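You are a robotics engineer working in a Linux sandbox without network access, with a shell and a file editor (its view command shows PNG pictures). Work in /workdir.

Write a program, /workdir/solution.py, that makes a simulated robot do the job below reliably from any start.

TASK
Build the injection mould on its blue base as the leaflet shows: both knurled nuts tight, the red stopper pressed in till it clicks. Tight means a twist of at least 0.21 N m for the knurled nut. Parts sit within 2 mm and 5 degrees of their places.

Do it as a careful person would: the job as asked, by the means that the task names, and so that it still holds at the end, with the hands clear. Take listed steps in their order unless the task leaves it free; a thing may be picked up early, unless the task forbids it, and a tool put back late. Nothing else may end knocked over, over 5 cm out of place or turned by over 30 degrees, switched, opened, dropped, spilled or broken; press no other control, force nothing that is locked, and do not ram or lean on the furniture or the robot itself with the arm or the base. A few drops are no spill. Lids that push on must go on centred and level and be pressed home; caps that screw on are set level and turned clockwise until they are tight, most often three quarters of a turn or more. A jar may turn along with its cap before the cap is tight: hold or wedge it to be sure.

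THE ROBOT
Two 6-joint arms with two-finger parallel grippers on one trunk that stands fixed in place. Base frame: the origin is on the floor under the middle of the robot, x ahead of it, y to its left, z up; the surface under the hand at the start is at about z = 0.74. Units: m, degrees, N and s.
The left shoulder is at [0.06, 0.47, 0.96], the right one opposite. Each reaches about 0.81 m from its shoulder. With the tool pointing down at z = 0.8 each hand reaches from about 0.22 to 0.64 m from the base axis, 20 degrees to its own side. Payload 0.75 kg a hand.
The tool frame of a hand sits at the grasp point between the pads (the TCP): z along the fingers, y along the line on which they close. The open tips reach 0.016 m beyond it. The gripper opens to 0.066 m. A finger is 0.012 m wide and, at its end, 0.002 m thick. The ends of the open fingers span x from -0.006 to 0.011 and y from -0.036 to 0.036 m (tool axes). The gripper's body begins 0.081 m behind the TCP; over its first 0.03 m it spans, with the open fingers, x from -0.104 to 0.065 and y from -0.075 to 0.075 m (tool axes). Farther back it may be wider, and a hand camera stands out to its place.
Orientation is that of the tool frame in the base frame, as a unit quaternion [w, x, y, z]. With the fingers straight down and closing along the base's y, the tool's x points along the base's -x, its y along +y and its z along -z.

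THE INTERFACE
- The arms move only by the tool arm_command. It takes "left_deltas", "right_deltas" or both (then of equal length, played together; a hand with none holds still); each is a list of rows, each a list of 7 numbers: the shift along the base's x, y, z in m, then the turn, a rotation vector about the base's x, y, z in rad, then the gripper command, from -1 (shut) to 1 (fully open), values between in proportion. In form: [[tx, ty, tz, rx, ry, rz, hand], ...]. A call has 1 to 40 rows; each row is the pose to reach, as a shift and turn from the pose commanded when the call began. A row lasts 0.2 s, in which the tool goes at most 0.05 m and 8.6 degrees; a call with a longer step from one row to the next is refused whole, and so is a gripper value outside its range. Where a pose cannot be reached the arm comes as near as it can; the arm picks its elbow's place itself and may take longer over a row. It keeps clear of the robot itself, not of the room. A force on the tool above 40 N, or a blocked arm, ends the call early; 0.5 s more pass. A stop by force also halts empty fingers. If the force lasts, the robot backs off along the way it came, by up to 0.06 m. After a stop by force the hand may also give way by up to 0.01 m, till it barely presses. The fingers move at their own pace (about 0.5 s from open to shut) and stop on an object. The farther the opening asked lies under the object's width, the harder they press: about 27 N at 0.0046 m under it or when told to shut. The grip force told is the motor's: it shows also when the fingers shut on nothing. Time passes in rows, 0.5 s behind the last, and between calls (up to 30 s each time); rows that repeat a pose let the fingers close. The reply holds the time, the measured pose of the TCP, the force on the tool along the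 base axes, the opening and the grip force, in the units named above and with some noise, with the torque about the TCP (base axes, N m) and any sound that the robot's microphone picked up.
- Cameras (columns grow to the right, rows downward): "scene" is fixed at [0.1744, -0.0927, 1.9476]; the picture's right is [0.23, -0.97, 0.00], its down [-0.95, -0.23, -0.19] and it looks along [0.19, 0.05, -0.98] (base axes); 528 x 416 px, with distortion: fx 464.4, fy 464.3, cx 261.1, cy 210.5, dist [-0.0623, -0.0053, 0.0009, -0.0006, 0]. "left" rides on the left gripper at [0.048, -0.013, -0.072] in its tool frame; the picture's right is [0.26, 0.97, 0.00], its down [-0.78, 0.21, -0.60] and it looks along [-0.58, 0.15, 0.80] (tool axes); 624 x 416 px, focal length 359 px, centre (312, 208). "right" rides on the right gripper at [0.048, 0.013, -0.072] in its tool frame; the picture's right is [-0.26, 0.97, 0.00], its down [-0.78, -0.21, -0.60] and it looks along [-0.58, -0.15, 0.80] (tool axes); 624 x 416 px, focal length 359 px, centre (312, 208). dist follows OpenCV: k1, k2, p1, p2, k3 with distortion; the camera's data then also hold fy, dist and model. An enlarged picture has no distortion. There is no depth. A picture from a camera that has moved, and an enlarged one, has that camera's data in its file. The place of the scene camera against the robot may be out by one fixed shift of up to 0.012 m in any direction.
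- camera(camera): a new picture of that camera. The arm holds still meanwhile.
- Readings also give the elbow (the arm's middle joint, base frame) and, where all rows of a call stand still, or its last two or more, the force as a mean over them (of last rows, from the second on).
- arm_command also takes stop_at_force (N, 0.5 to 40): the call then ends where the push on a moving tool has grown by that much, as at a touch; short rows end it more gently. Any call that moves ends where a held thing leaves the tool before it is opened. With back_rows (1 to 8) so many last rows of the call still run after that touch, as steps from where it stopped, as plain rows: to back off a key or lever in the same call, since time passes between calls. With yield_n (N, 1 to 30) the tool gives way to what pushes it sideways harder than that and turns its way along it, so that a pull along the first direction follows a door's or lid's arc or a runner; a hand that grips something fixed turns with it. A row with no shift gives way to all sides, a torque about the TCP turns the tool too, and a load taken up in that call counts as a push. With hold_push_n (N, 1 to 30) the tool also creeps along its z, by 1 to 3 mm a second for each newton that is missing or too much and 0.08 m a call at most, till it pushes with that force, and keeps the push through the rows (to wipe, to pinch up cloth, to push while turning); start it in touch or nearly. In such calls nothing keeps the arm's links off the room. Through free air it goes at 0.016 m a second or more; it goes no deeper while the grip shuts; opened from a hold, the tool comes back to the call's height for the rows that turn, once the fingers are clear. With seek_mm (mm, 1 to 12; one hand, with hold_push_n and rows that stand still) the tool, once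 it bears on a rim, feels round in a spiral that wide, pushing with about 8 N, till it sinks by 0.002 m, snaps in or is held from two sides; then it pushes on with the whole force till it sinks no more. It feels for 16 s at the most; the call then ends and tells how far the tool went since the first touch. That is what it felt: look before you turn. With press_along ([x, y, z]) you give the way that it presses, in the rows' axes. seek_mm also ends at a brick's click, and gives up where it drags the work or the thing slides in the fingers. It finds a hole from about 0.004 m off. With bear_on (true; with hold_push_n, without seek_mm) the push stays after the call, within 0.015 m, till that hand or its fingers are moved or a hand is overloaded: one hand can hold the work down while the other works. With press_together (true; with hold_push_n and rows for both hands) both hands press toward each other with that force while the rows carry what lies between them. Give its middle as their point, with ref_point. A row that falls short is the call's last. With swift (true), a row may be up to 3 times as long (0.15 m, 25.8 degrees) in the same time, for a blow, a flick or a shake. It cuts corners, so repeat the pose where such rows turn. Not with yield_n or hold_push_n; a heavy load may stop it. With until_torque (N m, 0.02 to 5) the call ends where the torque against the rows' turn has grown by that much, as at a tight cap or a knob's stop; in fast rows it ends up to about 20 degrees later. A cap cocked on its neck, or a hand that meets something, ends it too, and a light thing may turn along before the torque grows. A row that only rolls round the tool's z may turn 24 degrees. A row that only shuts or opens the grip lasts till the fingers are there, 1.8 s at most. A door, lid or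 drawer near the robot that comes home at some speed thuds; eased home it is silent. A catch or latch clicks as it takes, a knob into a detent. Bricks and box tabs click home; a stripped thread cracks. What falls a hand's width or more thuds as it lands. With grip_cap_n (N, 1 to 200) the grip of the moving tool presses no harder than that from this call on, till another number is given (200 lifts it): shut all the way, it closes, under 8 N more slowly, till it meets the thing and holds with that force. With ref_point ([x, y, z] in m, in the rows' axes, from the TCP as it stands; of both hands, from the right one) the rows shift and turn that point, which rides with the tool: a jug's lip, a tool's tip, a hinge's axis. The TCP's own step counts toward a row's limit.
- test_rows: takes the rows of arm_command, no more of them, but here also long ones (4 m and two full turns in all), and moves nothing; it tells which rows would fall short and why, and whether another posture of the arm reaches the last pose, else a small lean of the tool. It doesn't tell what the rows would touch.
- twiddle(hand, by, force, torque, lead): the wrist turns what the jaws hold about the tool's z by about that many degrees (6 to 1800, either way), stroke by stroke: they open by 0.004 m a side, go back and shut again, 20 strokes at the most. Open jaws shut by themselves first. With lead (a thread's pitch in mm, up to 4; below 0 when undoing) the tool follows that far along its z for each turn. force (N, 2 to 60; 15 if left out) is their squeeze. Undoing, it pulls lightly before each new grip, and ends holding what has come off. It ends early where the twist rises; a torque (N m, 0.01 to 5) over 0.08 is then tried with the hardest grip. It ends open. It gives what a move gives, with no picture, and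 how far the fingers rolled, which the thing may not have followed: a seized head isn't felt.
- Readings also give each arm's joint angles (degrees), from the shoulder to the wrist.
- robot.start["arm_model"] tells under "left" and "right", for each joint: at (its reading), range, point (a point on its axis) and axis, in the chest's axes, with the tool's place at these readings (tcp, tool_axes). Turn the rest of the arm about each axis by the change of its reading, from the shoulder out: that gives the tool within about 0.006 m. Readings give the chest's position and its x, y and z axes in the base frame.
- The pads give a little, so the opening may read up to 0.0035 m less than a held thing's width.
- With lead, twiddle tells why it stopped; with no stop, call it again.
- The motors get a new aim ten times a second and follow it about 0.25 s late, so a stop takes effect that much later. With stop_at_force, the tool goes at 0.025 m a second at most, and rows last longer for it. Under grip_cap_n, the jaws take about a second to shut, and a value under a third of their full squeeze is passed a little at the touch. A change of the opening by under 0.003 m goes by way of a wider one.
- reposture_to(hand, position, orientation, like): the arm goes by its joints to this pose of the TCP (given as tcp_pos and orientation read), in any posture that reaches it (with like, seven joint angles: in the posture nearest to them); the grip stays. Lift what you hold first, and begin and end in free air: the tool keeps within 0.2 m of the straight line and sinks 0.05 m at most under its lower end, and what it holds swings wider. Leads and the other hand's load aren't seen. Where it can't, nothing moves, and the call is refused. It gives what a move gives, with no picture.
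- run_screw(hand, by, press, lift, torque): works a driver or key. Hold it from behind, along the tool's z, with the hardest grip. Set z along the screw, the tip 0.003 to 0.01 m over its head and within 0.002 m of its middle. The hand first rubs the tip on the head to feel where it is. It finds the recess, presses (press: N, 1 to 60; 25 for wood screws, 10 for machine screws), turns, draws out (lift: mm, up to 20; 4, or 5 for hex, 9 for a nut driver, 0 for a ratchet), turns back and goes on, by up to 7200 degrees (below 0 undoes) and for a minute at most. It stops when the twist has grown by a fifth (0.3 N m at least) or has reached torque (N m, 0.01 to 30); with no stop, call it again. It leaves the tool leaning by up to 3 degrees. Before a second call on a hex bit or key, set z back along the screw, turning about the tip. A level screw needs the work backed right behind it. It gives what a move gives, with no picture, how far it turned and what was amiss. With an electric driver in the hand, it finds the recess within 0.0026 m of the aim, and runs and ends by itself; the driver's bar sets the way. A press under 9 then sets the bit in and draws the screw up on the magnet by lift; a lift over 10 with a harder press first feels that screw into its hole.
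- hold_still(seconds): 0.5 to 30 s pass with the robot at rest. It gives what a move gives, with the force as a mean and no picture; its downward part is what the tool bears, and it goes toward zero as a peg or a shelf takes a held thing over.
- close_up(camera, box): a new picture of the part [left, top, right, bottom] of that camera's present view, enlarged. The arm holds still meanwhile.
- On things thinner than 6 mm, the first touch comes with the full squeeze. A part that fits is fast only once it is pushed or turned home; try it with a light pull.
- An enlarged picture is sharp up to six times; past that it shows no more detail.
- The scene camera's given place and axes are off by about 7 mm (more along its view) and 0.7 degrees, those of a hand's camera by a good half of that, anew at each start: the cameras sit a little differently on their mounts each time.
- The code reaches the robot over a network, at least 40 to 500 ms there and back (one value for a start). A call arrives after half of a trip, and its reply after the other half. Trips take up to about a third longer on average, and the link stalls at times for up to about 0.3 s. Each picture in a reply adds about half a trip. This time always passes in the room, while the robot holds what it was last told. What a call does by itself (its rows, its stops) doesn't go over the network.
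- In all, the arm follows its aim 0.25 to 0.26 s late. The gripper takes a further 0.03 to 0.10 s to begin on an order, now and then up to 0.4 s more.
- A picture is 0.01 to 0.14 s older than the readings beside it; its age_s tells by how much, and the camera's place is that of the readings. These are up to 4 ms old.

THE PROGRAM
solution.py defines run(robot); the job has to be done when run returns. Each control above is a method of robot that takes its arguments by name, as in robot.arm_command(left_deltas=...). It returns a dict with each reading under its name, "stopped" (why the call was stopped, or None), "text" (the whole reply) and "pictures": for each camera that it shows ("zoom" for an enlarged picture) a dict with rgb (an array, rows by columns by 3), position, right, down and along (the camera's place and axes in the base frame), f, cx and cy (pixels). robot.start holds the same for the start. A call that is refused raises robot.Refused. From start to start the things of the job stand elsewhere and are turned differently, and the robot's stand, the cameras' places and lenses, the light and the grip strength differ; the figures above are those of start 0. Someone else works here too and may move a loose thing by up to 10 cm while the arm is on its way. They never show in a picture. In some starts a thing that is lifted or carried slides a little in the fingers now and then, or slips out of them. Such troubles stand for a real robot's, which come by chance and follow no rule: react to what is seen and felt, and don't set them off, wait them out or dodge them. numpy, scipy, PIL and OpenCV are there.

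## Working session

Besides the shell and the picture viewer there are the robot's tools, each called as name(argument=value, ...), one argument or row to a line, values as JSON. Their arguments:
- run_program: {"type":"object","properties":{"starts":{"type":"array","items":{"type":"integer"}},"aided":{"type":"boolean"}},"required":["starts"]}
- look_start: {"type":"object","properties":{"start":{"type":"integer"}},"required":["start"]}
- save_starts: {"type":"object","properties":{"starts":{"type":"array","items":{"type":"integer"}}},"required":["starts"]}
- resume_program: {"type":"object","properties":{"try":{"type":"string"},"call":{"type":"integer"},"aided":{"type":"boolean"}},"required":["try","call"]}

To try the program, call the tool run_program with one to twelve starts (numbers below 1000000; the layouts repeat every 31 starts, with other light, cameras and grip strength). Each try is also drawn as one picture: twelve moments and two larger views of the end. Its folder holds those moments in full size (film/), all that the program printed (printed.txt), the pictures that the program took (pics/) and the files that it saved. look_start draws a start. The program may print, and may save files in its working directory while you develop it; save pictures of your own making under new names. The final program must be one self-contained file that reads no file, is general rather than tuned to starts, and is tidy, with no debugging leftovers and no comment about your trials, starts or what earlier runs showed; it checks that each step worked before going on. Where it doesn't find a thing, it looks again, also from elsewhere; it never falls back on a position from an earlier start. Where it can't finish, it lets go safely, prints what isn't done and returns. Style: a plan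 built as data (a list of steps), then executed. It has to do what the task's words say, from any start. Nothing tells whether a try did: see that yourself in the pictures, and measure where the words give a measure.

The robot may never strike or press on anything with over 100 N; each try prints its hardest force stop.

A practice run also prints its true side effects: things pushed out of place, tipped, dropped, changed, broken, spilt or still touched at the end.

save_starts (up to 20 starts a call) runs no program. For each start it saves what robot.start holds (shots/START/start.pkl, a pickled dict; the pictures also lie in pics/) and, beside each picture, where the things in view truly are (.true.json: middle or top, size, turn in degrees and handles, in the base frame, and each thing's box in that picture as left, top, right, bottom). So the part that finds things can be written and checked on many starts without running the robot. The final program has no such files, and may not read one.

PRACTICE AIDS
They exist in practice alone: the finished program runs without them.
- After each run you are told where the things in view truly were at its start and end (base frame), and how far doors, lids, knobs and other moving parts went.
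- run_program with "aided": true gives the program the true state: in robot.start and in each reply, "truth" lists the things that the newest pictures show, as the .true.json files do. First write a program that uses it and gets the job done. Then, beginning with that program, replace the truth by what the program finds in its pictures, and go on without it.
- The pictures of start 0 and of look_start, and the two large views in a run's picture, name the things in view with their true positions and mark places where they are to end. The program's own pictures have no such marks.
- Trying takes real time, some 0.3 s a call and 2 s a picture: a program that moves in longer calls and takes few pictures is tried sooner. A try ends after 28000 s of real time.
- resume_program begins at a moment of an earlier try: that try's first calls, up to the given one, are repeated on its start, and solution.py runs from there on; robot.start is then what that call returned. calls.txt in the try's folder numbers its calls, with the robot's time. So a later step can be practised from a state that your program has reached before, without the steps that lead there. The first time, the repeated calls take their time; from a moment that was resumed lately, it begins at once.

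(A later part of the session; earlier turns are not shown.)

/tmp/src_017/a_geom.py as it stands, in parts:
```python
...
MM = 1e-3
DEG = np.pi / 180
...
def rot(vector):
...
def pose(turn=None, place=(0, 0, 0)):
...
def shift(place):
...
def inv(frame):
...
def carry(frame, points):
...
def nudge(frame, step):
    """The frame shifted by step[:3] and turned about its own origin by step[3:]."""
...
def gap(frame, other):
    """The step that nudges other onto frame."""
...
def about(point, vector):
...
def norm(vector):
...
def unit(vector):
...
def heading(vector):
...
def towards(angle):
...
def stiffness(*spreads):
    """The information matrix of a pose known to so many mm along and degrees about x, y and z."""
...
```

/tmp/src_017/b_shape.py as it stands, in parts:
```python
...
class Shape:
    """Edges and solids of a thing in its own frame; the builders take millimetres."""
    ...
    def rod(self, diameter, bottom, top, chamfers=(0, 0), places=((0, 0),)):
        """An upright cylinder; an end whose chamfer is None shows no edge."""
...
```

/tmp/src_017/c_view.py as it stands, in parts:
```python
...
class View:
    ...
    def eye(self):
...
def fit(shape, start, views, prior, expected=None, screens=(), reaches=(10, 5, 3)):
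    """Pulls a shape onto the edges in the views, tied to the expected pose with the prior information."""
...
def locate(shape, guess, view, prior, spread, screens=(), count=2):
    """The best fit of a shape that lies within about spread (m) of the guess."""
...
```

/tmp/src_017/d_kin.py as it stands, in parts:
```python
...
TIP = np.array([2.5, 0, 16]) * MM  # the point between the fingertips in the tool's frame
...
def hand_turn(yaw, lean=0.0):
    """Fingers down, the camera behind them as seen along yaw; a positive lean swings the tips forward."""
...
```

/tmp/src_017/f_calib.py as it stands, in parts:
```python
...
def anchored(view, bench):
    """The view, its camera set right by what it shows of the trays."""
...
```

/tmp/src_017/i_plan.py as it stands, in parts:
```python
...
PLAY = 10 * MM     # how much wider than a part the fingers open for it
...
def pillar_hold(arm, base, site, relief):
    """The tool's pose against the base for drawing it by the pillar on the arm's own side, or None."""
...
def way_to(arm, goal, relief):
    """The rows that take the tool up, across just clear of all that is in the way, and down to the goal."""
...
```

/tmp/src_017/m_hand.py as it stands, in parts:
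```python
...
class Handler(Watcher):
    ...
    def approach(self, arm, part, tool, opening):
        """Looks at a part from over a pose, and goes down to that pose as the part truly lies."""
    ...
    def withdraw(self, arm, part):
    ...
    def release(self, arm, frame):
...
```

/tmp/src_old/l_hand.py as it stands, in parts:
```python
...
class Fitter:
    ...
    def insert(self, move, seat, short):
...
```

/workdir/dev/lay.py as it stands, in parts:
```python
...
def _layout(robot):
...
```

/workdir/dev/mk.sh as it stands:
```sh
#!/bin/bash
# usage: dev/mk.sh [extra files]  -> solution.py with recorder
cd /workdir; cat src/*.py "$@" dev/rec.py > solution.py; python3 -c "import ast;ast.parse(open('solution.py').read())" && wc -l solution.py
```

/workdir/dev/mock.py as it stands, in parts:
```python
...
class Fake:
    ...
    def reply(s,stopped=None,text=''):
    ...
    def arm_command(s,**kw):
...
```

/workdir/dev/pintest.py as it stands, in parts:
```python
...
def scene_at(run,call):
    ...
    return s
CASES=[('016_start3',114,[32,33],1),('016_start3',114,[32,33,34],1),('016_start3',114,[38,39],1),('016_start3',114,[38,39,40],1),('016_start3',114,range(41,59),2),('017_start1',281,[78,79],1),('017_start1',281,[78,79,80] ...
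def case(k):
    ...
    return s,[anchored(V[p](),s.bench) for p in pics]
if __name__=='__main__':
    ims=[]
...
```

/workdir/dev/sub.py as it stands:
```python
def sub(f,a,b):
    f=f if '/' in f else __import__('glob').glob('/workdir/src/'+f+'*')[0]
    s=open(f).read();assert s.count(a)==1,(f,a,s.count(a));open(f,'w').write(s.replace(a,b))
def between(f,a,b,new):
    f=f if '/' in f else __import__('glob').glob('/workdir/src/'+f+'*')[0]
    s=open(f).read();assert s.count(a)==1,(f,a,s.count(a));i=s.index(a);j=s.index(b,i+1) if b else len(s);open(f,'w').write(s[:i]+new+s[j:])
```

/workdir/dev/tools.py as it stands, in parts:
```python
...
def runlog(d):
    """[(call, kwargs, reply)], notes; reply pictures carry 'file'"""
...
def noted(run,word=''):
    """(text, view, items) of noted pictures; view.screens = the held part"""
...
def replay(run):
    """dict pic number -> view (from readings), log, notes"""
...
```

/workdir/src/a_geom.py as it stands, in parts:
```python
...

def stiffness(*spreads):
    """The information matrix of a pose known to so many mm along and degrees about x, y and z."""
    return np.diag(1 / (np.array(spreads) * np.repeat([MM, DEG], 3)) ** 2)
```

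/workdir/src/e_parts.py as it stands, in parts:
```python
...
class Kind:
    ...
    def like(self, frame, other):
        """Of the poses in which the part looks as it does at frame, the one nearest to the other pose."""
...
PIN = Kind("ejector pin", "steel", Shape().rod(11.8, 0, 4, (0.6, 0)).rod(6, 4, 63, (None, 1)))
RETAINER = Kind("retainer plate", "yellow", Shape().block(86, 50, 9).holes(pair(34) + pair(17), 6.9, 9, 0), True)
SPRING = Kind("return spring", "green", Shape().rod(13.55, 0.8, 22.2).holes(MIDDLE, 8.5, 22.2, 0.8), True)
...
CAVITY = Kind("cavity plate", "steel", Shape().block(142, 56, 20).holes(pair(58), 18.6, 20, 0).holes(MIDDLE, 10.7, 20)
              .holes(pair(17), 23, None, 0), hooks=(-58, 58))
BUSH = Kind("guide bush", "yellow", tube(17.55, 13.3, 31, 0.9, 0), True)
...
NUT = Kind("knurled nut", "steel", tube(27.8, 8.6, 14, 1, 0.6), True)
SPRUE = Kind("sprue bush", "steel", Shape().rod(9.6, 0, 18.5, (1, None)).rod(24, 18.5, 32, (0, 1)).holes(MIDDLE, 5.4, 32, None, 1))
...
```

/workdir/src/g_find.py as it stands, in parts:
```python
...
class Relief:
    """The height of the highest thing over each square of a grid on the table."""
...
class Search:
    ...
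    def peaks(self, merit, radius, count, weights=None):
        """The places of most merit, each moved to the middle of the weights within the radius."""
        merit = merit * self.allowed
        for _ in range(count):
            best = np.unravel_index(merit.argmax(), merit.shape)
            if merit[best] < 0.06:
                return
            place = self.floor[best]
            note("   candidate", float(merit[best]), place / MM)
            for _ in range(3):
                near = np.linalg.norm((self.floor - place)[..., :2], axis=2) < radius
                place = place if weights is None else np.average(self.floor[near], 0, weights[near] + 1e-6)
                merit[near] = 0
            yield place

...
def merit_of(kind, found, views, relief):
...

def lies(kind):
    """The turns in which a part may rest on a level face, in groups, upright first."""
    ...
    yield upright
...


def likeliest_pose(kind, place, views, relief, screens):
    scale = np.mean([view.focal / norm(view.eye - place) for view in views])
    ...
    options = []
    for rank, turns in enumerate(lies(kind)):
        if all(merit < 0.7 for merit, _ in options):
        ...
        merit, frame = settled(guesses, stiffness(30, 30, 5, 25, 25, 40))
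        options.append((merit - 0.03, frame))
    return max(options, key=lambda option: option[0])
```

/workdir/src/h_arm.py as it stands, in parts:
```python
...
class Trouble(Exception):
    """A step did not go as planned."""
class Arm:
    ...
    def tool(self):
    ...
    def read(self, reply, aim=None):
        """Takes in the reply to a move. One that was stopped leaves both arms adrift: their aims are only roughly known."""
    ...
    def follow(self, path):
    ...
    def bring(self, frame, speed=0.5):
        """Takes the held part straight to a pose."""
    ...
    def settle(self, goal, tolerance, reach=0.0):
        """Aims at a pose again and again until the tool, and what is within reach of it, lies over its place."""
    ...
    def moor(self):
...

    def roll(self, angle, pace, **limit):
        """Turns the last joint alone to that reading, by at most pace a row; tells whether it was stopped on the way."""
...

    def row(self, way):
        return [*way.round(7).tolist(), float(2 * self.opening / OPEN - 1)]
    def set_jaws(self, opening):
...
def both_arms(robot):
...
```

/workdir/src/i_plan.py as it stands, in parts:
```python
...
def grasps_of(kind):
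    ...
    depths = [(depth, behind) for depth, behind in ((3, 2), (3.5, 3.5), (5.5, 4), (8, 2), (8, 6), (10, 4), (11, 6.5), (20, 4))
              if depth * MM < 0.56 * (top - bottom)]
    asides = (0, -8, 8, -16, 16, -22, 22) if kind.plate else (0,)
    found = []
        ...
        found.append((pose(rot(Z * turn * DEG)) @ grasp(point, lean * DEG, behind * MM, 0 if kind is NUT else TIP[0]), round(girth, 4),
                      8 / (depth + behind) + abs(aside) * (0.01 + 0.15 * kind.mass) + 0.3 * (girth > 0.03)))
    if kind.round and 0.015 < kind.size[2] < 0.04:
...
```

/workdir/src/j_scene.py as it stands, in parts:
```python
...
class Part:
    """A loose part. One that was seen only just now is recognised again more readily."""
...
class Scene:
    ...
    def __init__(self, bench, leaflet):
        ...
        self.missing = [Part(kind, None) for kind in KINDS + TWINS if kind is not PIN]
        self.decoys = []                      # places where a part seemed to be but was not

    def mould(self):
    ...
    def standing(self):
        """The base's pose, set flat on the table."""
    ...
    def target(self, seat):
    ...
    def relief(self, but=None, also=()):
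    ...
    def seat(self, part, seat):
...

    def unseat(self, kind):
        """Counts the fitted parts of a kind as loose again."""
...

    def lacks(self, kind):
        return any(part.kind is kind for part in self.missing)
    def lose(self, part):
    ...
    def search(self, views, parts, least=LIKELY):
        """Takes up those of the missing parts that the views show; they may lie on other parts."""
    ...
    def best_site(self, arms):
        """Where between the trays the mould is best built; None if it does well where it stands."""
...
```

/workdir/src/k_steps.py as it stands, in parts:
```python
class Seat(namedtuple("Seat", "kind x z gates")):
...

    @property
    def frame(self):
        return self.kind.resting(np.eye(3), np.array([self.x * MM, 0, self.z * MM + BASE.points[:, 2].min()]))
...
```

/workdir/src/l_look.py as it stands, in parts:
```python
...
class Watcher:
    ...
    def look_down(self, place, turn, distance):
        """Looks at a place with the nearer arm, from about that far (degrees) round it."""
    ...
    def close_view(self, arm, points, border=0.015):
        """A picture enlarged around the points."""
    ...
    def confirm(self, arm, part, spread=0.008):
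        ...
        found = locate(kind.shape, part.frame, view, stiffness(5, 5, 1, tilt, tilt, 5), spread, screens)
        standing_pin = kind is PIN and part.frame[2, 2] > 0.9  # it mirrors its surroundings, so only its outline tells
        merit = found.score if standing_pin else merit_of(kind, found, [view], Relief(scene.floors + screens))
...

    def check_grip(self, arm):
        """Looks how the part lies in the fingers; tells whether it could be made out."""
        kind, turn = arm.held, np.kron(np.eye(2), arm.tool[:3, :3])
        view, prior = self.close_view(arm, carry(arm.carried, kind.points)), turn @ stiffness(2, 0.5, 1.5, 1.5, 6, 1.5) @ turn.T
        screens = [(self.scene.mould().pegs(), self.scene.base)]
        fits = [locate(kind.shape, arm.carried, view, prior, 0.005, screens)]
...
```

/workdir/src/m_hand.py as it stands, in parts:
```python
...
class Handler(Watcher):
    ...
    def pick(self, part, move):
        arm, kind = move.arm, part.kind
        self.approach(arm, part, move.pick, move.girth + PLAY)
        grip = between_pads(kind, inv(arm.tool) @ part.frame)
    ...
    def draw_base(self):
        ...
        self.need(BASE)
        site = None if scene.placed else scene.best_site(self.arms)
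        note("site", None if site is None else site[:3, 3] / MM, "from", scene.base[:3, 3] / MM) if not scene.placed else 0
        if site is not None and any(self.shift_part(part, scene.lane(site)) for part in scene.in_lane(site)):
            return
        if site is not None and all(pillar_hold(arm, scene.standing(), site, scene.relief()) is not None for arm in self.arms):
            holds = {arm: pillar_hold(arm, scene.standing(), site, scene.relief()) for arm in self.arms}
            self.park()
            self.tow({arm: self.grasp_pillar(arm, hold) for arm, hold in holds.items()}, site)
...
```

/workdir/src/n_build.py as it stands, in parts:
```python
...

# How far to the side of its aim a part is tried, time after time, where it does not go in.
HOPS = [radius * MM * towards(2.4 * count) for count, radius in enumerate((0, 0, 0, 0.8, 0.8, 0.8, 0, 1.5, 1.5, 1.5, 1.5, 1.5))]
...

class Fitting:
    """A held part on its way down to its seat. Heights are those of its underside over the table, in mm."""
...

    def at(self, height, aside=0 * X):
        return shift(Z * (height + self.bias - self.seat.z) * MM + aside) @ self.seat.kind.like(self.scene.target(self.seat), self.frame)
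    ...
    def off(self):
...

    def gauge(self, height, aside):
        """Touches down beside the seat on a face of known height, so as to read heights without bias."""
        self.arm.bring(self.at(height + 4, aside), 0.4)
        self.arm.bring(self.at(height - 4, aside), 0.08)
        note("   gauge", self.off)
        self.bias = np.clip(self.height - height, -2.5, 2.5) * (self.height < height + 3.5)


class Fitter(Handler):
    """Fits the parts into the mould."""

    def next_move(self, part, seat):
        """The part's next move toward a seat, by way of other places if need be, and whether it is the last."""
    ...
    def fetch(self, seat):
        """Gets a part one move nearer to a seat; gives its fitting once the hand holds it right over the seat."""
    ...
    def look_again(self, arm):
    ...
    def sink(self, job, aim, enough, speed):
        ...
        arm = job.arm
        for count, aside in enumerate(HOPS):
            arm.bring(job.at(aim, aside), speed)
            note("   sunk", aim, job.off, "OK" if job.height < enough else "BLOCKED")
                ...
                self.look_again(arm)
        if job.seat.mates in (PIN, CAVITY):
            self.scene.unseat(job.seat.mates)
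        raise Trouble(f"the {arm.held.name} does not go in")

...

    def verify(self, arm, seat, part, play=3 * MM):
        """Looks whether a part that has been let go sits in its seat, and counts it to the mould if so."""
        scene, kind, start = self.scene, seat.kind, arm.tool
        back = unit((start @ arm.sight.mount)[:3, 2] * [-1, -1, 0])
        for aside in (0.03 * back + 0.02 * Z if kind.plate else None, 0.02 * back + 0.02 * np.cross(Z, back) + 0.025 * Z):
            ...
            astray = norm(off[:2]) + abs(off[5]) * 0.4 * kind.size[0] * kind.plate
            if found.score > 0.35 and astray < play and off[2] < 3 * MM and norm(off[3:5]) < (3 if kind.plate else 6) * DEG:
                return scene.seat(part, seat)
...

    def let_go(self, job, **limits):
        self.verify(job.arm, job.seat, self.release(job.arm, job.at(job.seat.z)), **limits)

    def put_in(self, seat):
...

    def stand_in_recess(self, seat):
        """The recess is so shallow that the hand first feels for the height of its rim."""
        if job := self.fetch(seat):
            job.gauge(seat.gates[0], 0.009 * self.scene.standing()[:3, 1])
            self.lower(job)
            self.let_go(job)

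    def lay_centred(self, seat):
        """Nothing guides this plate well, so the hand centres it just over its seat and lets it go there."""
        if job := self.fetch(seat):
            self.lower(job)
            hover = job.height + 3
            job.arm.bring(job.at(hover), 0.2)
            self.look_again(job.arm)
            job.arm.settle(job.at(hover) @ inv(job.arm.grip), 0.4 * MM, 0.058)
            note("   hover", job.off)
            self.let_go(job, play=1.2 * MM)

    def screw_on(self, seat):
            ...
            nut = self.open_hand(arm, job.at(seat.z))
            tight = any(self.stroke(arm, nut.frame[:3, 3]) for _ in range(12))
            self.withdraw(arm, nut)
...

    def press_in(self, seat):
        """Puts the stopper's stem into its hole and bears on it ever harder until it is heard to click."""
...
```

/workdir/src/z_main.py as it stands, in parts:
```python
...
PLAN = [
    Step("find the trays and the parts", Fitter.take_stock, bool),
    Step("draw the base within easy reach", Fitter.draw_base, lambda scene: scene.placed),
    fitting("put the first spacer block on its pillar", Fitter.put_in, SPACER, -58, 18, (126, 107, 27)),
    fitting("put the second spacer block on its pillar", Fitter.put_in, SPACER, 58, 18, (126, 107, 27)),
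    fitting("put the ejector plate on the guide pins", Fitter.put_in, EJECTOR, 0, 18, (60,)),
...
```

View /tmp/m.png

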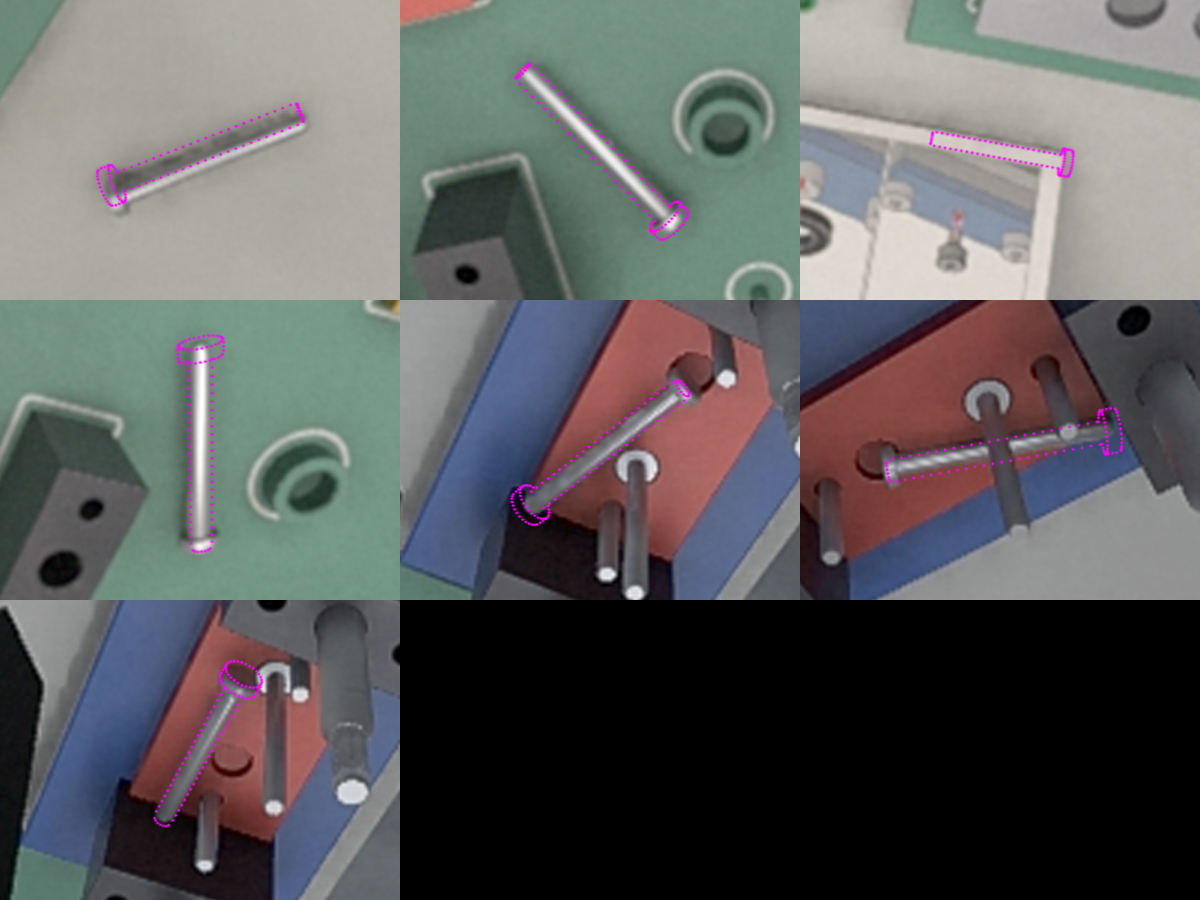

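```bash
cd /workdir && export OMP_NUM_THREADS=1 && cat > /tmp/t.py <<'E'
exec(open('dev/pintest.py').read().split("if __name__")[0])
note=lambda *a,**k:0
HEAD=Shape().rod(11.8,-31.5,-27.5)
def ends(frame,views,screens=()):
    out=[]
    for g in (frame,about(frame[:3,3],Z*np.pi)@frame):
        T=np.kron(np.eye(2),g[:3,:3]);prior=T@stiffness(1.5,1.5,5,.1,.1,.1)@T.T
        fs=[fit(HEAD,g@shift(Z*d*MM),views,prior,g,screens,(6,4,3)) for d in (-4,-2,0,2,4)]
        out.append(max(f.score for f in fs))
    return np.round(out,2)
F={'a':((.3515,-.096),None)}
N={v.no:(v,items[0][1]) for t,v,items in noted('016_start3','confirm ejector pin')}
V=replay('016_start3')[0];s=scene_at('016_start3',114)
for no,pics in((31,[32,33,34]),(37,[38,39,40])):
    v,f=N[no];print(no,ends(f,[v]))
    for p in pics: 
        w=anchored(V[p](),s.bench);g=locate(PIN.shape,f,w,stiffness(5,5,1,1,1,5),.006).frame;print('  ',p,ends(g,[w]))
s,views=case(7);n=len(s.loose);s.search(views,list(s.missing));f=s.loose[-1].frame
V=replay('017_start1')[0]
for p in (76,77,78,79,80,86):
    w=anchored(V[p](),s.bench);sc=[(s.mould(),s.base)];g=locate(PIN.shape,f,w,stiffness(5,5,1,1,1,5),.006,sc);print('  ',p,round(g.score,2),ends(g.frame,[w],sc))
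E
python3 /tmp/t.py
```

```text
31 [0.54 0.11]
   32 [0.25 0.12]
   33 [0.26 0.11]
   34 [0.35 0.15]
37 [0.49 0.14]
   38 [0.22 0.06]
   39 [0.19 0.06]
   40 [0.25 0.03]
   76 0.35 [0. 0.]
   77 0.06 [0.08 0.  ]
   78 0.31 [0.03 0.16]
   79 0.24 [0.11 0.24]
   80 0.32 [0.01 0.41]
   86 0.44 [0.34 0.  ]
```

```bash
cd /workdir && export OMP_NUM_THREADS=1 && python3 - <<'E'
import sys;sys.path.insert(0,'dev')
from sub import *
sub('g_','            note("   candidate", float(merit[best]), place / MM)\n','')
sub('e_parts','RETAINER = Kind','PIN_HEAD = Shape().rod(11.8, -31.5, -27.5)\nRETAINER = Kind')
between('g_','def lies(kind)','def likeliest_pose','''def lies(kind, step=30):
    """The turns in which a part may rest on a level face, in groups, upright first."""
    yaws = [rot(Z * angle * DEG) for angle in range(0, 180, 20 if kind.plate else step)]
    upright, side = [np.eye(3)] if kind.round else yaws, PIN_LIE if kind is PIN else 90 * DEG
    yield upright
    if not kind.plate:
        axes = [Y] + ([] if kind.reversible else [-Y]) + ([] if kind.round else [X])
        yield [yaw @ rot(axis * side) for axis in axes for yaw in yaws]
        if not kind.reversible and kind is not PIN:
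            yield [turn @ rot(np.pi * X) for turn in upright]


def head_first(frame, views, screens):
    """How well the head of a lying pin shows, and the pin's pose with the head at the end where it shows better."""
    options = []
    for end in (frame, frame @ pose(rot(np.pi * X))):
        if abs(end[2, 2]) < 0.14:
            end = pose(rot(Z * heading(end[:3, 2])) @ rot(Y * PIN_LIE), end[:3, 3])
        prior = stiffness(1.5, 1.5, 5, 0.1, 0.1, 0.1, axes=end)
        options.append((np.mean([max(fit(PIN_HEAD, end @ shift(along * MM * Z), [view], prior, end, screens, (6, 4, 3)).score
                                     for along in (-4, -2, 0, 2, 4)) for view in views]), end))
    return max(options, key=lambda option: option[0])


''')
sub('e_parts','PIN_HEAD = ','PIN_LIE = 92.8 * DEG  # how far a pin is tipped when it lies on its head and its point\nPIN_HEAD = ')
between('a_','def stiffness',None,'''def stiffness(*spreads, axes=np.eye(3)):
    """The information matrix of a pose known to so many mm along and degrees about the three axes."""
    turn = np.kron(np.eye(2), axes[:3, :3])
    return turn / (np.array(spreads) * np.repeat([MM, DEG], 3)) ** 2 @ turn.T
''')
sub('l_','''        kind, turn = arm.held, np.kron(np.eye(2), arm.tool[:3, :3])
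        view, prior = self.close_view(arm, carry(arm.carried, kind.points)), turn @ stiffness(2, 0.5, 1.5, 1.5, 6, 1.5) @ turn.T
''','''        kind, prior = arm.held, stiffness(2, 0.5, 1.5, 1.5, 6, 1.5, axes=arm.tool)
        view = self.close_view(arm, carry(arm.carried, kind.points))
''')
sub('g_','for rank, turns in enumerate(lies(kind)):','for rank, turns in enumerate(lies(kind, 15 if kind is PIN else 30)):')
sub('g_','''        options.append((merit - 0.03, frame))
    return max(options, key=lambda option: option[0])
''','''        options.append((merit - 0.03, frame))
    merit, frame = max(options, key=lambda option: option[0])
    if kind is PIN and frame[2, 2] < 0.9:
        head, frame = head_first(frame, views, screens)
        merit *= min(1, 0.6 + 2 * head)
    return merit, frame
''')
between('l_','        standing_pin = ','    def check_grip','''        if kind is PIN:  # it mirrors its surroundings, so that only a faint outline tells
            merit, least = found.score, 0.18
        else:
            merit, least = merit_of(kind, found, [view], Relief(scene.floors + screens)), 0.3 if part.fresh or kind in (NUT, SPRUE) else 0.45
        note("  confirm", kind.name, merit, gap(found.frame, part.frame) / np.repeat([MM, DEG], 3), view=view.frame, items=[(kind.name, found.frame)])
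        if merit < least:
            scene.lose(part)
            raise Trouble(f"the {kind.name} is not where it was")
        lying_pin = kind is PIN and part.frame[2, 2] < 0.9
        part.frame = kind.like(head_first(found.frame, [view], screens)[1] if lying_pin else found.frame, part.frame)

''')
sub('i_','''              if depth * MM < 0.56 * (top - bottom)]
''','''              if depth * MM < 0.56 * (top - bottom)] + list(itertools.product((12, 22, 32), (-1, 0.2, 1.5))) * (kind is PIN)
''')
sub('i_','8 / (depth + behind) + abs(aside)','8 / (depth + behind) + 0.4 * max(0, 2 - behind) + abs(aside)')
sub('m_','self.approach(arm, part, move.pick, move.girth + PLAY)','self.approach(arm, part, shift(-1.5 * MM * Z * (kind is PIN)) @ move.pick, move.girth + PLAY)')
E
python3 dev/pintest.py 0 1 2 3 4 5 6 7
```

```text
case 0
found ejector pin [355.47 -96.21 744.82] tilt 92 0.48
 5.9 s
case 1
found ejector pin [357.21 -96.31 743.23] tilt 92 0.49
 7.9 s
case 2
found ejector pin [464.67 250.95 753.26] tilt 92 0.62
 1.9 s
case 3
found ejector pin [463.66 250.23 754.25] tilt 92 0.59
 2.4 s
case 4
found ejector pin [709.48 160.31 745.08] tilt 92 0.51
found ejector pin [464.42 250.68 752.92] tilt 92 0.46
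 16.6 s
case 5
found ejector pin [352.02  23.62 773.16] tilt 92 0.46
 10.5 s
case 6
found ejector pin [351.79  23.67 773.35] tilt 92 0.49
 9.2 s
case 7
found ejector pin [351.1   22.31 775.31] tilt 92 0.44
 13.9 s
```

View /tmp/m.png

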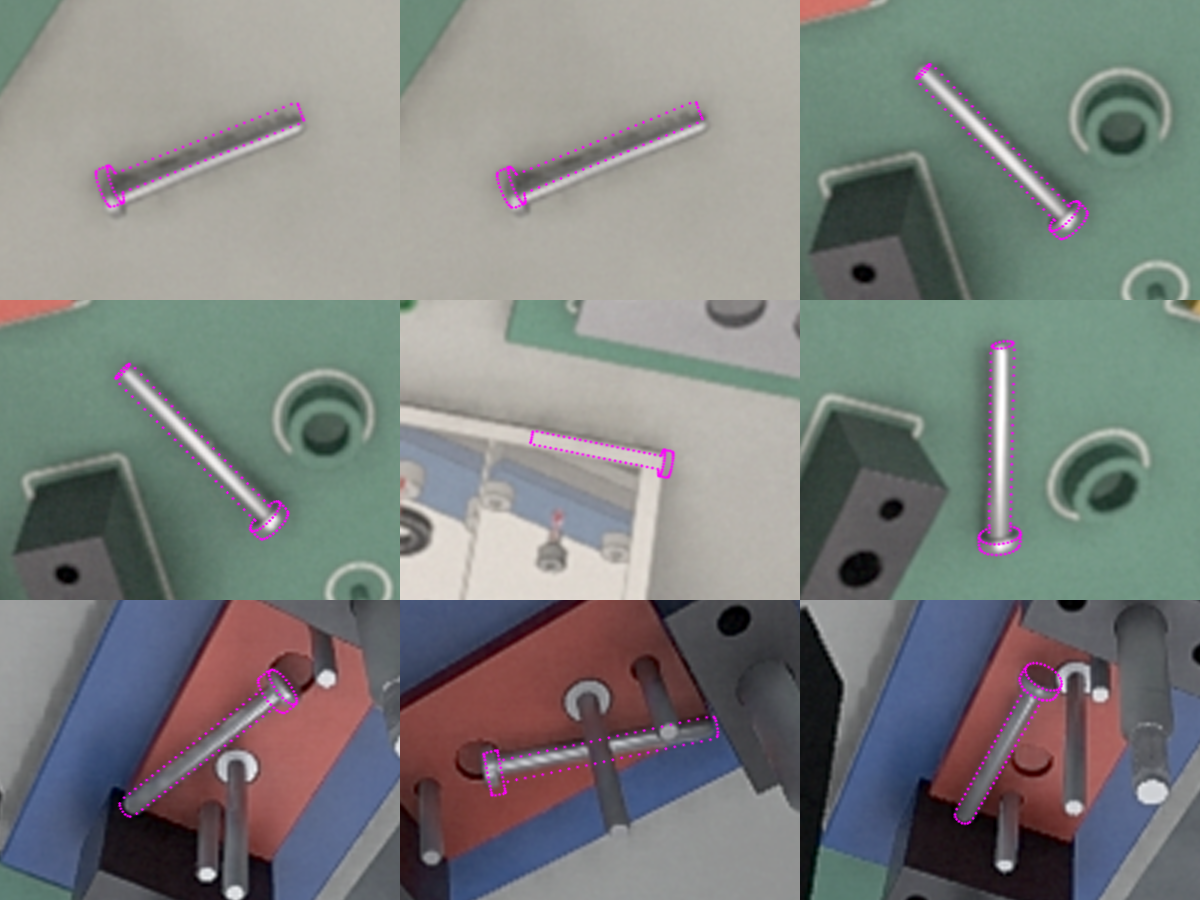

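```bash
cd /workdir && export OMP_NUM_THREADS=1 && python3 - <<'E'
import sys;sys.path.insert(0,'dev')
from sub import *
sub('j_','''        self.decoys = []                      # places where a part seemed to be but was not
''','''        self.decoys = [carry(leaflet, y * Y) for y in np.linspace(-0.21, 0.21, 19)]  # places where a part only seems to be
''')
between('n_','# How far to the side','class Fitting','''# How a part is set off its aim, time after time, where it does not go in: a shift in x and y, and a turn that moves its ends (mm).
HOPS = [radius * towards(2.4 * count) + twist * Z for count, (radius, twist) in enumerate(
    [(0, 0), (0, 0), (0, 0.5), (0.8, -0.5), (0.8, 0), (0.8, 0.8), (0, 0), (0.5, -0.8), (1.5, 0), (1.5, 0.4), (1.5, -0.4), (1.5, 0), (1.5, 0)])]
STROKE = 160 * DEG  # the wrist turns a nut from this far back to this far ahead
TWIST = 0.37        # N m at the motor that a nut is tightened with; its friction takes about 0.055 N m of that
LEAST_TWIST = 0.31  # and what will do, and still leaves over 0.21 N m, where the fingers slip before


''')
between('n_','    def at(self','    @property\n    def off','''    def at(self, height, hop=0 * X):
        kind = self.seat.kind
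        step = np.array([*hop[:2], height + self.bias - self.seat.z, 0, 0, 0 if kind.round else hop[2] / (0.4 * kind.size.max())])
        return nudge(kind.like(self.scene.target(self.seat), self.frame), step * MM)

''')
between('n_','    def gauge','class Fitter','''    def gauge(self, height, aside):
        """Touches down beside the seat on a face of known height, so as to read heights without bias."""
        self.arm.bring(self.at(height + 4, aside), 0.4)
        self.arm.bring(self.at(height - 4, aside), 0.08)
        note("   gauge", self.off)
        self.bias = np.clip(self.bias + self.height - height, -3, 3) if self.height < height + 3.5 else 0
        self.arm.bring(self.at(self.height + 5, 0.6 * aside), 0.2)


''')
sub('n_','''        for count, aside in enumerate(HOPS):
            arm.bring(job.at(aim, aside), speed)''','''        for count, hop in enumerate(HOPS):
            arm.bring(job.at(aim, hop), speed)''')
sub('n_','''        if job.seat.mates in (PIN, CAVITY):
            self.scene.unseat(job.seat.mates)
''','''        if job.seat.kind is BUSH and job.height < job.seat.gates[-1] + 3:
            self.scene.unseat(CAVITY)
''')
between('n_','    def stand_in_recess','    def lay_centred','''    def stand_in_recess(self, seat):
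        """The recess is so shallow that the hand first feels for the height of its rim."""
        if job := self.fetch(seat):
            arm, rim = job.arm, seat.gates[0]
            for count, hop in enumerate(HOPS):
                if count % 3 == 0:
                    job.gauge(rim, 9 * self.scene.standing()[:3, 1])
                arm.settle(job.at(rim + 3.5, hop) @ inv(arm.grip), 0.6 * MM)
                arm.bring(job.at(rim - 6, hop), 0.08)
                note("   sunk", job.off)
                if job.height < rim - 2.5:
                    return self.let_go(job)
                arm.bring(job.at(job.height + 5, hop), 0.2)
                if count % 3 == 2:
                    self.look_again(arm)
            raise Trouble("the pin does not go into its recess")

''')
between('n_','            tight = any(self.stroke','    def press_in','''            tight = self.screw_down(arm, nut.frame[:3, 3])
            self.withdraw(arm, nut)
            if not tight:
                raise Trouble("the nut does not get tight")
            self.verify(arm, seat, nut)

    def screw_down(self, arm, middle):
        """Turns the nut there by long quick strokes while it runs freely, and by small steps once it resists."""
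        twists, free = [], True
        for _ in range(20):
            arm.set_jaws(arm.girth + PLAY)
            arm.moor()
            arm.roll(-STROKE if free else -60 * DEG)
            arm.settle(pose(hand_turn(heading(-arm.tool[:3, 0])), middle) @ shift(-TIP * [0.4 if free else 1, 0, 0.75]), MM)
            arm.set_jaws(0)
            if free:
                free = not arm.roll(STROKE, until_torque=0.12)
            else:
                twists.append(arm.tighten(TWIST))
                free = twists[-1] < TWIST / 2
                if twists[-1] > TWIST or sum(twist > LEAST_TWIST for twist in twists) > 2:
                    return True
        return False

''')
between('h_','    def roll(','    def row(','''    def roll(self, angle, **limit):
        """Turns the last joint alone to that reading; tells whether it was stopped on the way."""
        axis, way = self.linkage.tool(self.aim)[:3, 2], angle - self.aim[5]
        rows = [self.row(np.r_[0, 0, 0, turn * axis]) for turn in np.linspace(0, way, int(abs(way) / (23 * DEG)) + 2)[1:]]
        self.read(self.robot.arm_command(**{self.hand + "_deltas": rows}, **limit), np.r_[self.aim[:5], angle])
        note("    roll %d" % (angle / DEG), "at %.1f" % (self.q[5] / DEG), self.reply[self.hand + "_moment"], self.reply[self.hand + "_ft_force"], "w %.1f" % (self.width / MM), self.tool[:3, 3] / MM, self.reply["stopped"], self.heard)
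        return bool(self.reply["stopped"])

    def tighten(self, enough):
        """Turns what the fingers hold clockwise until it bears enough torque, they slip, or the stroke ends; gives the torque borne."""
        torques, borne = [0], 0
        for _ in range(24):
            self.roll(self.aim[5] + (3 if borne > enough / 2 else 6) * DEG)
            torques.append(self.reply[self.hand + "_moment"][2])
            borne = max(borne, np.mean(torques[-2:]))
            if borne > enough or np.mean(torques[-2:]) < borne - 0.1:
                break
        self.roll(self.q[5])
        return borne

''')
E
cat > /tmp/t.py <<'E'
exec(open('dev/pintest.py').read().split("if __name__")[0])
for k in (1,3,6):
    s,views=case(k);n=len(s.loose);s.search(views,list(s.missing));part=s.loose[-1]
    log,notes=runlog(CASES[k][0]);S=pickle.loads([n for n in notes if n[3].get('state')][-1][3]['state'])
    class R: start=log[0][2]
    f=Fitter(R);f.arms=both_arms(R);f.scene=s
    for a,x in zip(f.arms,S['arms']): a.linkage.errors=x[0]
    if k<4:
        s.base=s.best_site(f.arms);s.loose=[p for p in s.loose if p is part or norm(gap(p.frame,s.base)[:2])>.1];s.fitted=[x.act.keywords['seat'] for x in PLAN[2:6]]
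    t=time.time();print(f.next_move(part,PLAN[6 if k<4 else 5].act.keywords['seat'])[1],time.time()-t)
E
python3 /tmp/t.py
```

```text
found ejector pin [357.21 -96.31 743.23] tilt 92 0.49
  route ejector pin [0, 82, 1] 9.86 right lean 17 17 slack 109 42 roll 61 -54 tip [ -1.88   0.   -18.82] checked 28 106
False 9.055607557296753
found ejector pin [463.66 250.23 754.25] tilt 92 0.59
  route ejector pin [0, 1] 4.73 left lean 32 59 slack 200 190 roll -115 45 tip [-1.73  0.   21.5 ] checked 2 2
True 1.5526318550109863
found ejector pin [351.79  23.67 773.35] tilt 92 0.49
  route ejector pin [0, 90, 1] 10.75 right lean 12 12 slack 96 260 roll -13 103 tip [  3.38   0.   -23.09] checked 28 106
False 8.277192831039429
```

```bash
cd /workdir && grep -h "seated" runs/01[5-7]*/notes.txt | sed 's/.*seated //' | sed 's/ \[.*//' | awk '{s=$NF; $NF=""; a[$0]=a[$0]" "s} END{for(k in a) print k":"a[k]}'; echo; grep -h "  confirm" runs/01[5-7]*/notes.txt | sed 's/.*confirm //' | sed 's/ \[.*//' | awk '{s=$NF; $NF=""; a[$0]=a[$0]" "s} END{for(k in a) print k":"a[k]}'; echo;  grep -h "  grip " runs/01[5-7]*/notes.txt | sed 's/.*grip //' | sed 's/ \[.*//' | awk '{s=$NF; $NF=""; a[$0]=a[$0]" "s} END{for(k in a) print k":"a[k]}'; grep -h "  mould" runs/017*/notes.txt | sed 's/.*mould //' | cut -d' ' -f1 | sort -n | head -20 | tr '\n' ' '
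```

```text
top plate : 0.81 0.84
retainer plate : 0.87 0.87 0.88 0.88
ejector plate : 0.80 0.78 0.76 0.82 0.84 0.82
sprue bush : 0.71 0.76 0.69
cavity plate : 0.78 0.73 0.80 0.79 0.72 0.74 0.77
knurled nut : 0.73 0.77 0.61 0.71 0.79
locating ring : 0.74 0.79
guide bush : 0.59 0.56 0.58 0.70
return spring : 0.61 0.66 0.66 0.64 0.68 0.59 0.67 0.71
spacer block : 0.80 0.86 0.82 0.83 0.85 0.80 0.84 0.85 0.80 0.82 0.84 0.78
core plate : 0.68 0.68 0.78 0.77
core insert : 0.71 0.81 0.76 0.71 0.68 0.77 0.82
ejector pin : 0.60 0.66 0.67 0.66 0.70 0.63 0.64 0.66 0.30 0.33 0.59 0.65 0.67 0.62 0.66

top plate : 0.82 0.82 0.84
retainer plate : 0.83 0.82 0.82 0.82 0.84 0.83
ejector plate : 0.80 0.81 0.77 0.76 0.76 0.79 0.83 0.81 0.79 0.80 0.77 0.80 0.80 0.85
sprue bush : 0.56 0.62 0.60
cavity plate : 0.75 0.82 0.64 0.65 0.76
dust stopper : 0.56 0.62 0.57
knurled nut : 0.60 0.50 0.47 0.53 0.60 0.63 0.65 0.51 0.64 0.68 0.70 0.56 0.57 0.62 0.68 0.65 0.58 0.57 0.54 0.36 0.38 0.58 0.51 0.46 0.66 0.59 0.00 0.55 0.58 0.55 0.24 0.56 0.61 0.56
locating ring : 0.65 0.69 0.69
guide bush : 0.64 0.66 0.55 0.59 0.62 0.63 0.68
return spring : 0.63 0.68 0.70 0.63 0.61 0.64 0.59 0.68 0.69 0.58
spacer block : 0.82 0.79 0.86 0.82 0.78 0.87 0.86 0.76 0.83 0.80 0.85 0.83 0.83 0.79 0.81 0.85 0.80 0.82 0.83 0.81 0.77 0.78 0.77 0.77 0.81 0.85 0.00 0.81 0.73 0.83 0.80 0.77 0.85 0.84 0.83 0.78 0.81 0.78 0.82 0.83 0.77 0.78 0.22 0.80 0.80 0.80
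core plate : 0.61 0.78 0.86 0.80 0.74 0.73 0.85
core insert : 0.71 0.67 0.64 0.61 0.68 0.69 0.64 0.75
ejector pin : 0.33 0.30 0.33 0.22 0.32 0.34 0.39 0.40 0.41 0.37 0.43 0.53 0.42 0.33 0.64 0.46 0.04 0.01 0.08 0.47 0.46 0.47 0.48

top plate : 0.81 0.80
retainer plate : 0.85 0.83 0.79 0.79 0.78 0.77 0.77 0.82 0.83 0.84
ejector plate : 0.78 0.72 0.76 0.71 0.72 0.76 0.75 0.76 0.78 0.81 0.84 0.75
sprue bush : 0.69 0.67 0.71 0.61
cavity plate : 0.74 0.81 0.80 0.83 0.82 0.81 0.81 0.75 0.81
dust stopper : 0.52 0.53 0.48
knurled nut : 0.68 0.65 0.63 0.69 0.62 0.73 0.62 0.59 0.65 0.60 0.63 0.71 0.64 0.65 0.66
locating ring : 0.72 0.75 0.71
guide bush : 0.58 0.65 0.71 0.74 0.70 0.73 0.75
return spring : 0.55 0.50 0.49 0.57 0.49 0.55 0.50 0.51 0.61
spacer block : 0.74 0.77 0.77 0.76 0.75 0.77 0.74 0.79 0.81 0.80 0.80 0.73 0.75 0.78 0.70 0.75 0.67 0.74 0.72 0.75 0.73 0.72 0.73 0.76 0.76 0.77 0.78 0.72
core plate : 0.69 0.72 0.76 0.79 0.83 0.83
core insert : 0.72 0.76 0.77 0.69 0.70 0.75 0.76 0.75
ejector pin : 0.70 0.66 0.60 0.68 0.60 0.56 0.59 0.70 0.68 0.68 0.70 0.67 0.67 0.65 0.65 0.69 0.68 0.67 0.68 0.71 0.69 0.70 0.69 0.67 0.67
0.40 0.40 0.44 0.47 0.49 0.51 0.51 0.53 0.53 0.53 0.54 0.54 0.54 0.55 0.55 0.56 0.56 0.56 0.56 0.57 
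```

```bash
cd /workdir && export OMP_NUM_THREADS=1 && python3 - <<'E'
import sys;sys.path.insert(0,'dev')
from sub import *
between('j_','    def unseat','    def lacks','''    def unseat(self, seat):
        """Counts a fitted part as loose again, and gives it."""
        self.fitted.remove(seat)
        self.loose.append(Part(seat.kind, self.target(seat), True))
        return self.loose[-1]

    def seats_of(self, kind):
        return [seat for seat in self.fitted if seat.kind is kind]

''')
sub('n_','self.scene.unseat(CAVITY)','self.scene.unseat(*self.scene.seats_of(CAVITY))')
sub('n_','def verify(self, arm, seat, part, play=3 * MM):','def verify(self, arm, seat, part):')
sub('n_','''        back = unit(''','''        play, proud = (1.2 if kind is CAVITY else 3) * MM, (6 if kind is PIN else 3) * MM
        back = unit(''')
sub('n_','found.score > 0.35 and astray < play and off[2] < 3 * MM','found.score > 0.43 and astray < play and off[2] < proud')
sub('n_','''    def let_go(self, job, **limits):
        self.verify(job.arm, job.seat, self.release(job.arm, job.at(job.seat.z)), **limits)
''','''    def let_go(self, job):
        self.verify(job.arm, job.seat, self.release(job.arm, job.at(job.seat.z)))

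    def recover(self):
        """Also looks whether the pins still stand, as long as no plate holds them."""
        super().recover()
        for seat in [] if self.scene.seats_of(RETAINER) else self.scene.seats_of(PIN):
            arm = self.look_down(self.scene.target(seat)[:3, 3], 0, 0.19)
            self.verify(arm, seat, self.scene.unseat(seat))
''')
sub('n_','self.let_go(job, play=1.2 * MM)','self.let_go(job)')
sub('m_','''        note("site", None if site is None else site[:3, 3] / MM, "from", scene.base[:3, 3] / MM) if not scene.placed else 0
''','''        note("site", None if site is None else site[:3, 3] / MM, "from", scene.base[:3, 3] / MM)
''')
sub('m_','site = None if scene.placed else scene.best_site(self.arms)','site = scene.best_site(self.arms)')
sub('m_','''        if site is not None and all(pillar_hold(arm, scene.standing(), site, scene.relief()) is not None for arm in self.arms):
            holds = {arm: pillar_hold(arm, scene.standing(), site, scene.relief()) for arm in self.arms}
''','''        holds = {arm: None if site is None else pillar_hold(arm, scene.standing(), site, scene.relief()) for arm in self.arms}
        if all(hold is not None for hold in holds.values()):
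''')
E
(python3 dev/mock.py 0 9 > /tmp/a.txt 2>&1 &  python3 dev/mock.py -f .04 1 10 > /tmp/b.txt 2>&1; wait); cat /tmp/a.txt /tmp/b.txt | cut -c1-250
```

```text
=== start 0
The mould is built.
sim 916 s, 93 pics, cpu 38 {'draw the base within easy re': 3, 'screw the second knurled nut': 2}
    (20, 'screw the first knurled ', 'finger', 'attempt', 'run') 10.5
    (20, 'screw the first knurled ', 'finger', 'run', '<module>') 13.6
    (22, 'screw the second knurled', 'finger', 'attempt', 'run') 10.0
    (22, 'screw the second knurled', 'finger', 'run', '<module>') 13.7
=== start 9
The mould is built.
sim 1023 s, 105 pics, cpu 43 {'draw the base within easy re': 4, 'put the core plate on the pi': 2, 'put the top plate on the bus': 2, 'screw the second knurled nut': 3}
    (23, 'screw the first knurled ', 'finger', 'attempt', 'run') 13.1
    (23, 'screw the first knurled ', 'finger', 'run', '<module>') 13.4
    (26, 'screw the second knurled', 'finger', 'attempt', 'run') 10.1
    (26, 'screw the second knurled', 'finger', 'run', '<module>') 13.6
=== start 1
Trouble: the arm was stopped: held thing left the tool
Trouble: the mould is not where it was
Trouble: the mould is not where it was
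Trouble: the spacer block is not where it was
Trouble: the arm was stopped: held thing left the tool
Trouble: the mould is not where it was
Trouble: the core plate is not where it was
Trouble: the mould is not where it was
The mould is built.
sim 1284 s, 129 pics, cpu 51 {'draw the base within easy re': 8, 'put the first spacer block o': 3, 'stand the second ejector pin': 2, 'put the first return spring ': 2, 'put the core plate on the pi': 2, 'screw the second knurled nut': 2, 'press the
    (29, 'screw the first knurled ', 'finger', 'attempt', 'run') 10.5
    (29, 'screw the first knurled ', 'finger', 'run', '<module>') 13.6
    (31, 'screw the second knurled', 'finger', 'attempt', 'run') 13.5
    (31, 'screw the second knurled', 'finger', 'run', '<module>') 13.8
=== start 10
Trouble: the arm was stopped: held thing left the tool
Trouble: the mould is not where it was
Trouble: the mould is not where it was
Trouble: the arm was stopped: held thing left the tool
The mould is built.
sim 1186 s, 121 pics, cpu 44 {'draw the base within easy re': 4, 'put the second spacer block ': 3, 'stand the second ejector pin': 2, 'put the retainer plate over ': 2, 'put the top plate on the bus': 2, 'screw the second knurled nut': 3}
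    (14, 'put the retainer plate o', 'finger', 'recover', 'recover') 24.7
    (26, 'screw the first knurled ', 'finger', 'attempt', 'run') 10.1
    (26, 'screw the first knurled ', 'finger', 'run', '<module>') 13.3
    (29, 'screw the second knurled', 'finger', 'attempt', 'run') 13.5
    (29, 'screw the second knurled', 'finger', 'run', '<module>') 13.6
```

```bash
cd /workdir && cat > dev/x9.py <<'E'


_full=run
_line_up=Fitter.line_up
_drops=[]
def _dropping(f,job):
    if job.seat.kind in _drops:
        _drops.remove(job.seat.kind);arm=job.arm
        path=way_to(arm,job.at(job.seat.gates[0]+22)@inv(arm.grip),f.scene.relief());arm.follow(path[:int(len(path)*(.3+.2*len(_drops)))]);arm.set_jaws(arm.girth+.02);arm.set_jaws(0)
    return _line_up(f,job)
Fitter.line_up=_dropping
_sd=Fitter.screw_down
_undo=[]
def _measuring(f,arm,middle):
    r=_sd(f,arm,middle)
    if _undo:
        _undo.pop();note('UNDO')
        arm.set_jaws(.038);arm.roll(0);arm.settle(pose(hand_turn(heading(-arm.tool[:3, 0])), middle) @ shift(-TIP * [1, 0, 0.75]), MM);arm.set_jaws(0)
        a0=arm.q[5]
        for a in [1,2,3,4,5,7,10,14,18,24,30]: arm.roll(a0-a*DEG)
        r=_sd(f,arm,middle)
    return r
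Fitter.screw_down=_measuring
def run(robot):
    if _layout(robot)==1: _drops.extend([PIN,PIN]);_undo.append(1)
    _full(robot)
E
dev/mk.sh dev/x9.py
```

```text
2309 solution.py
```

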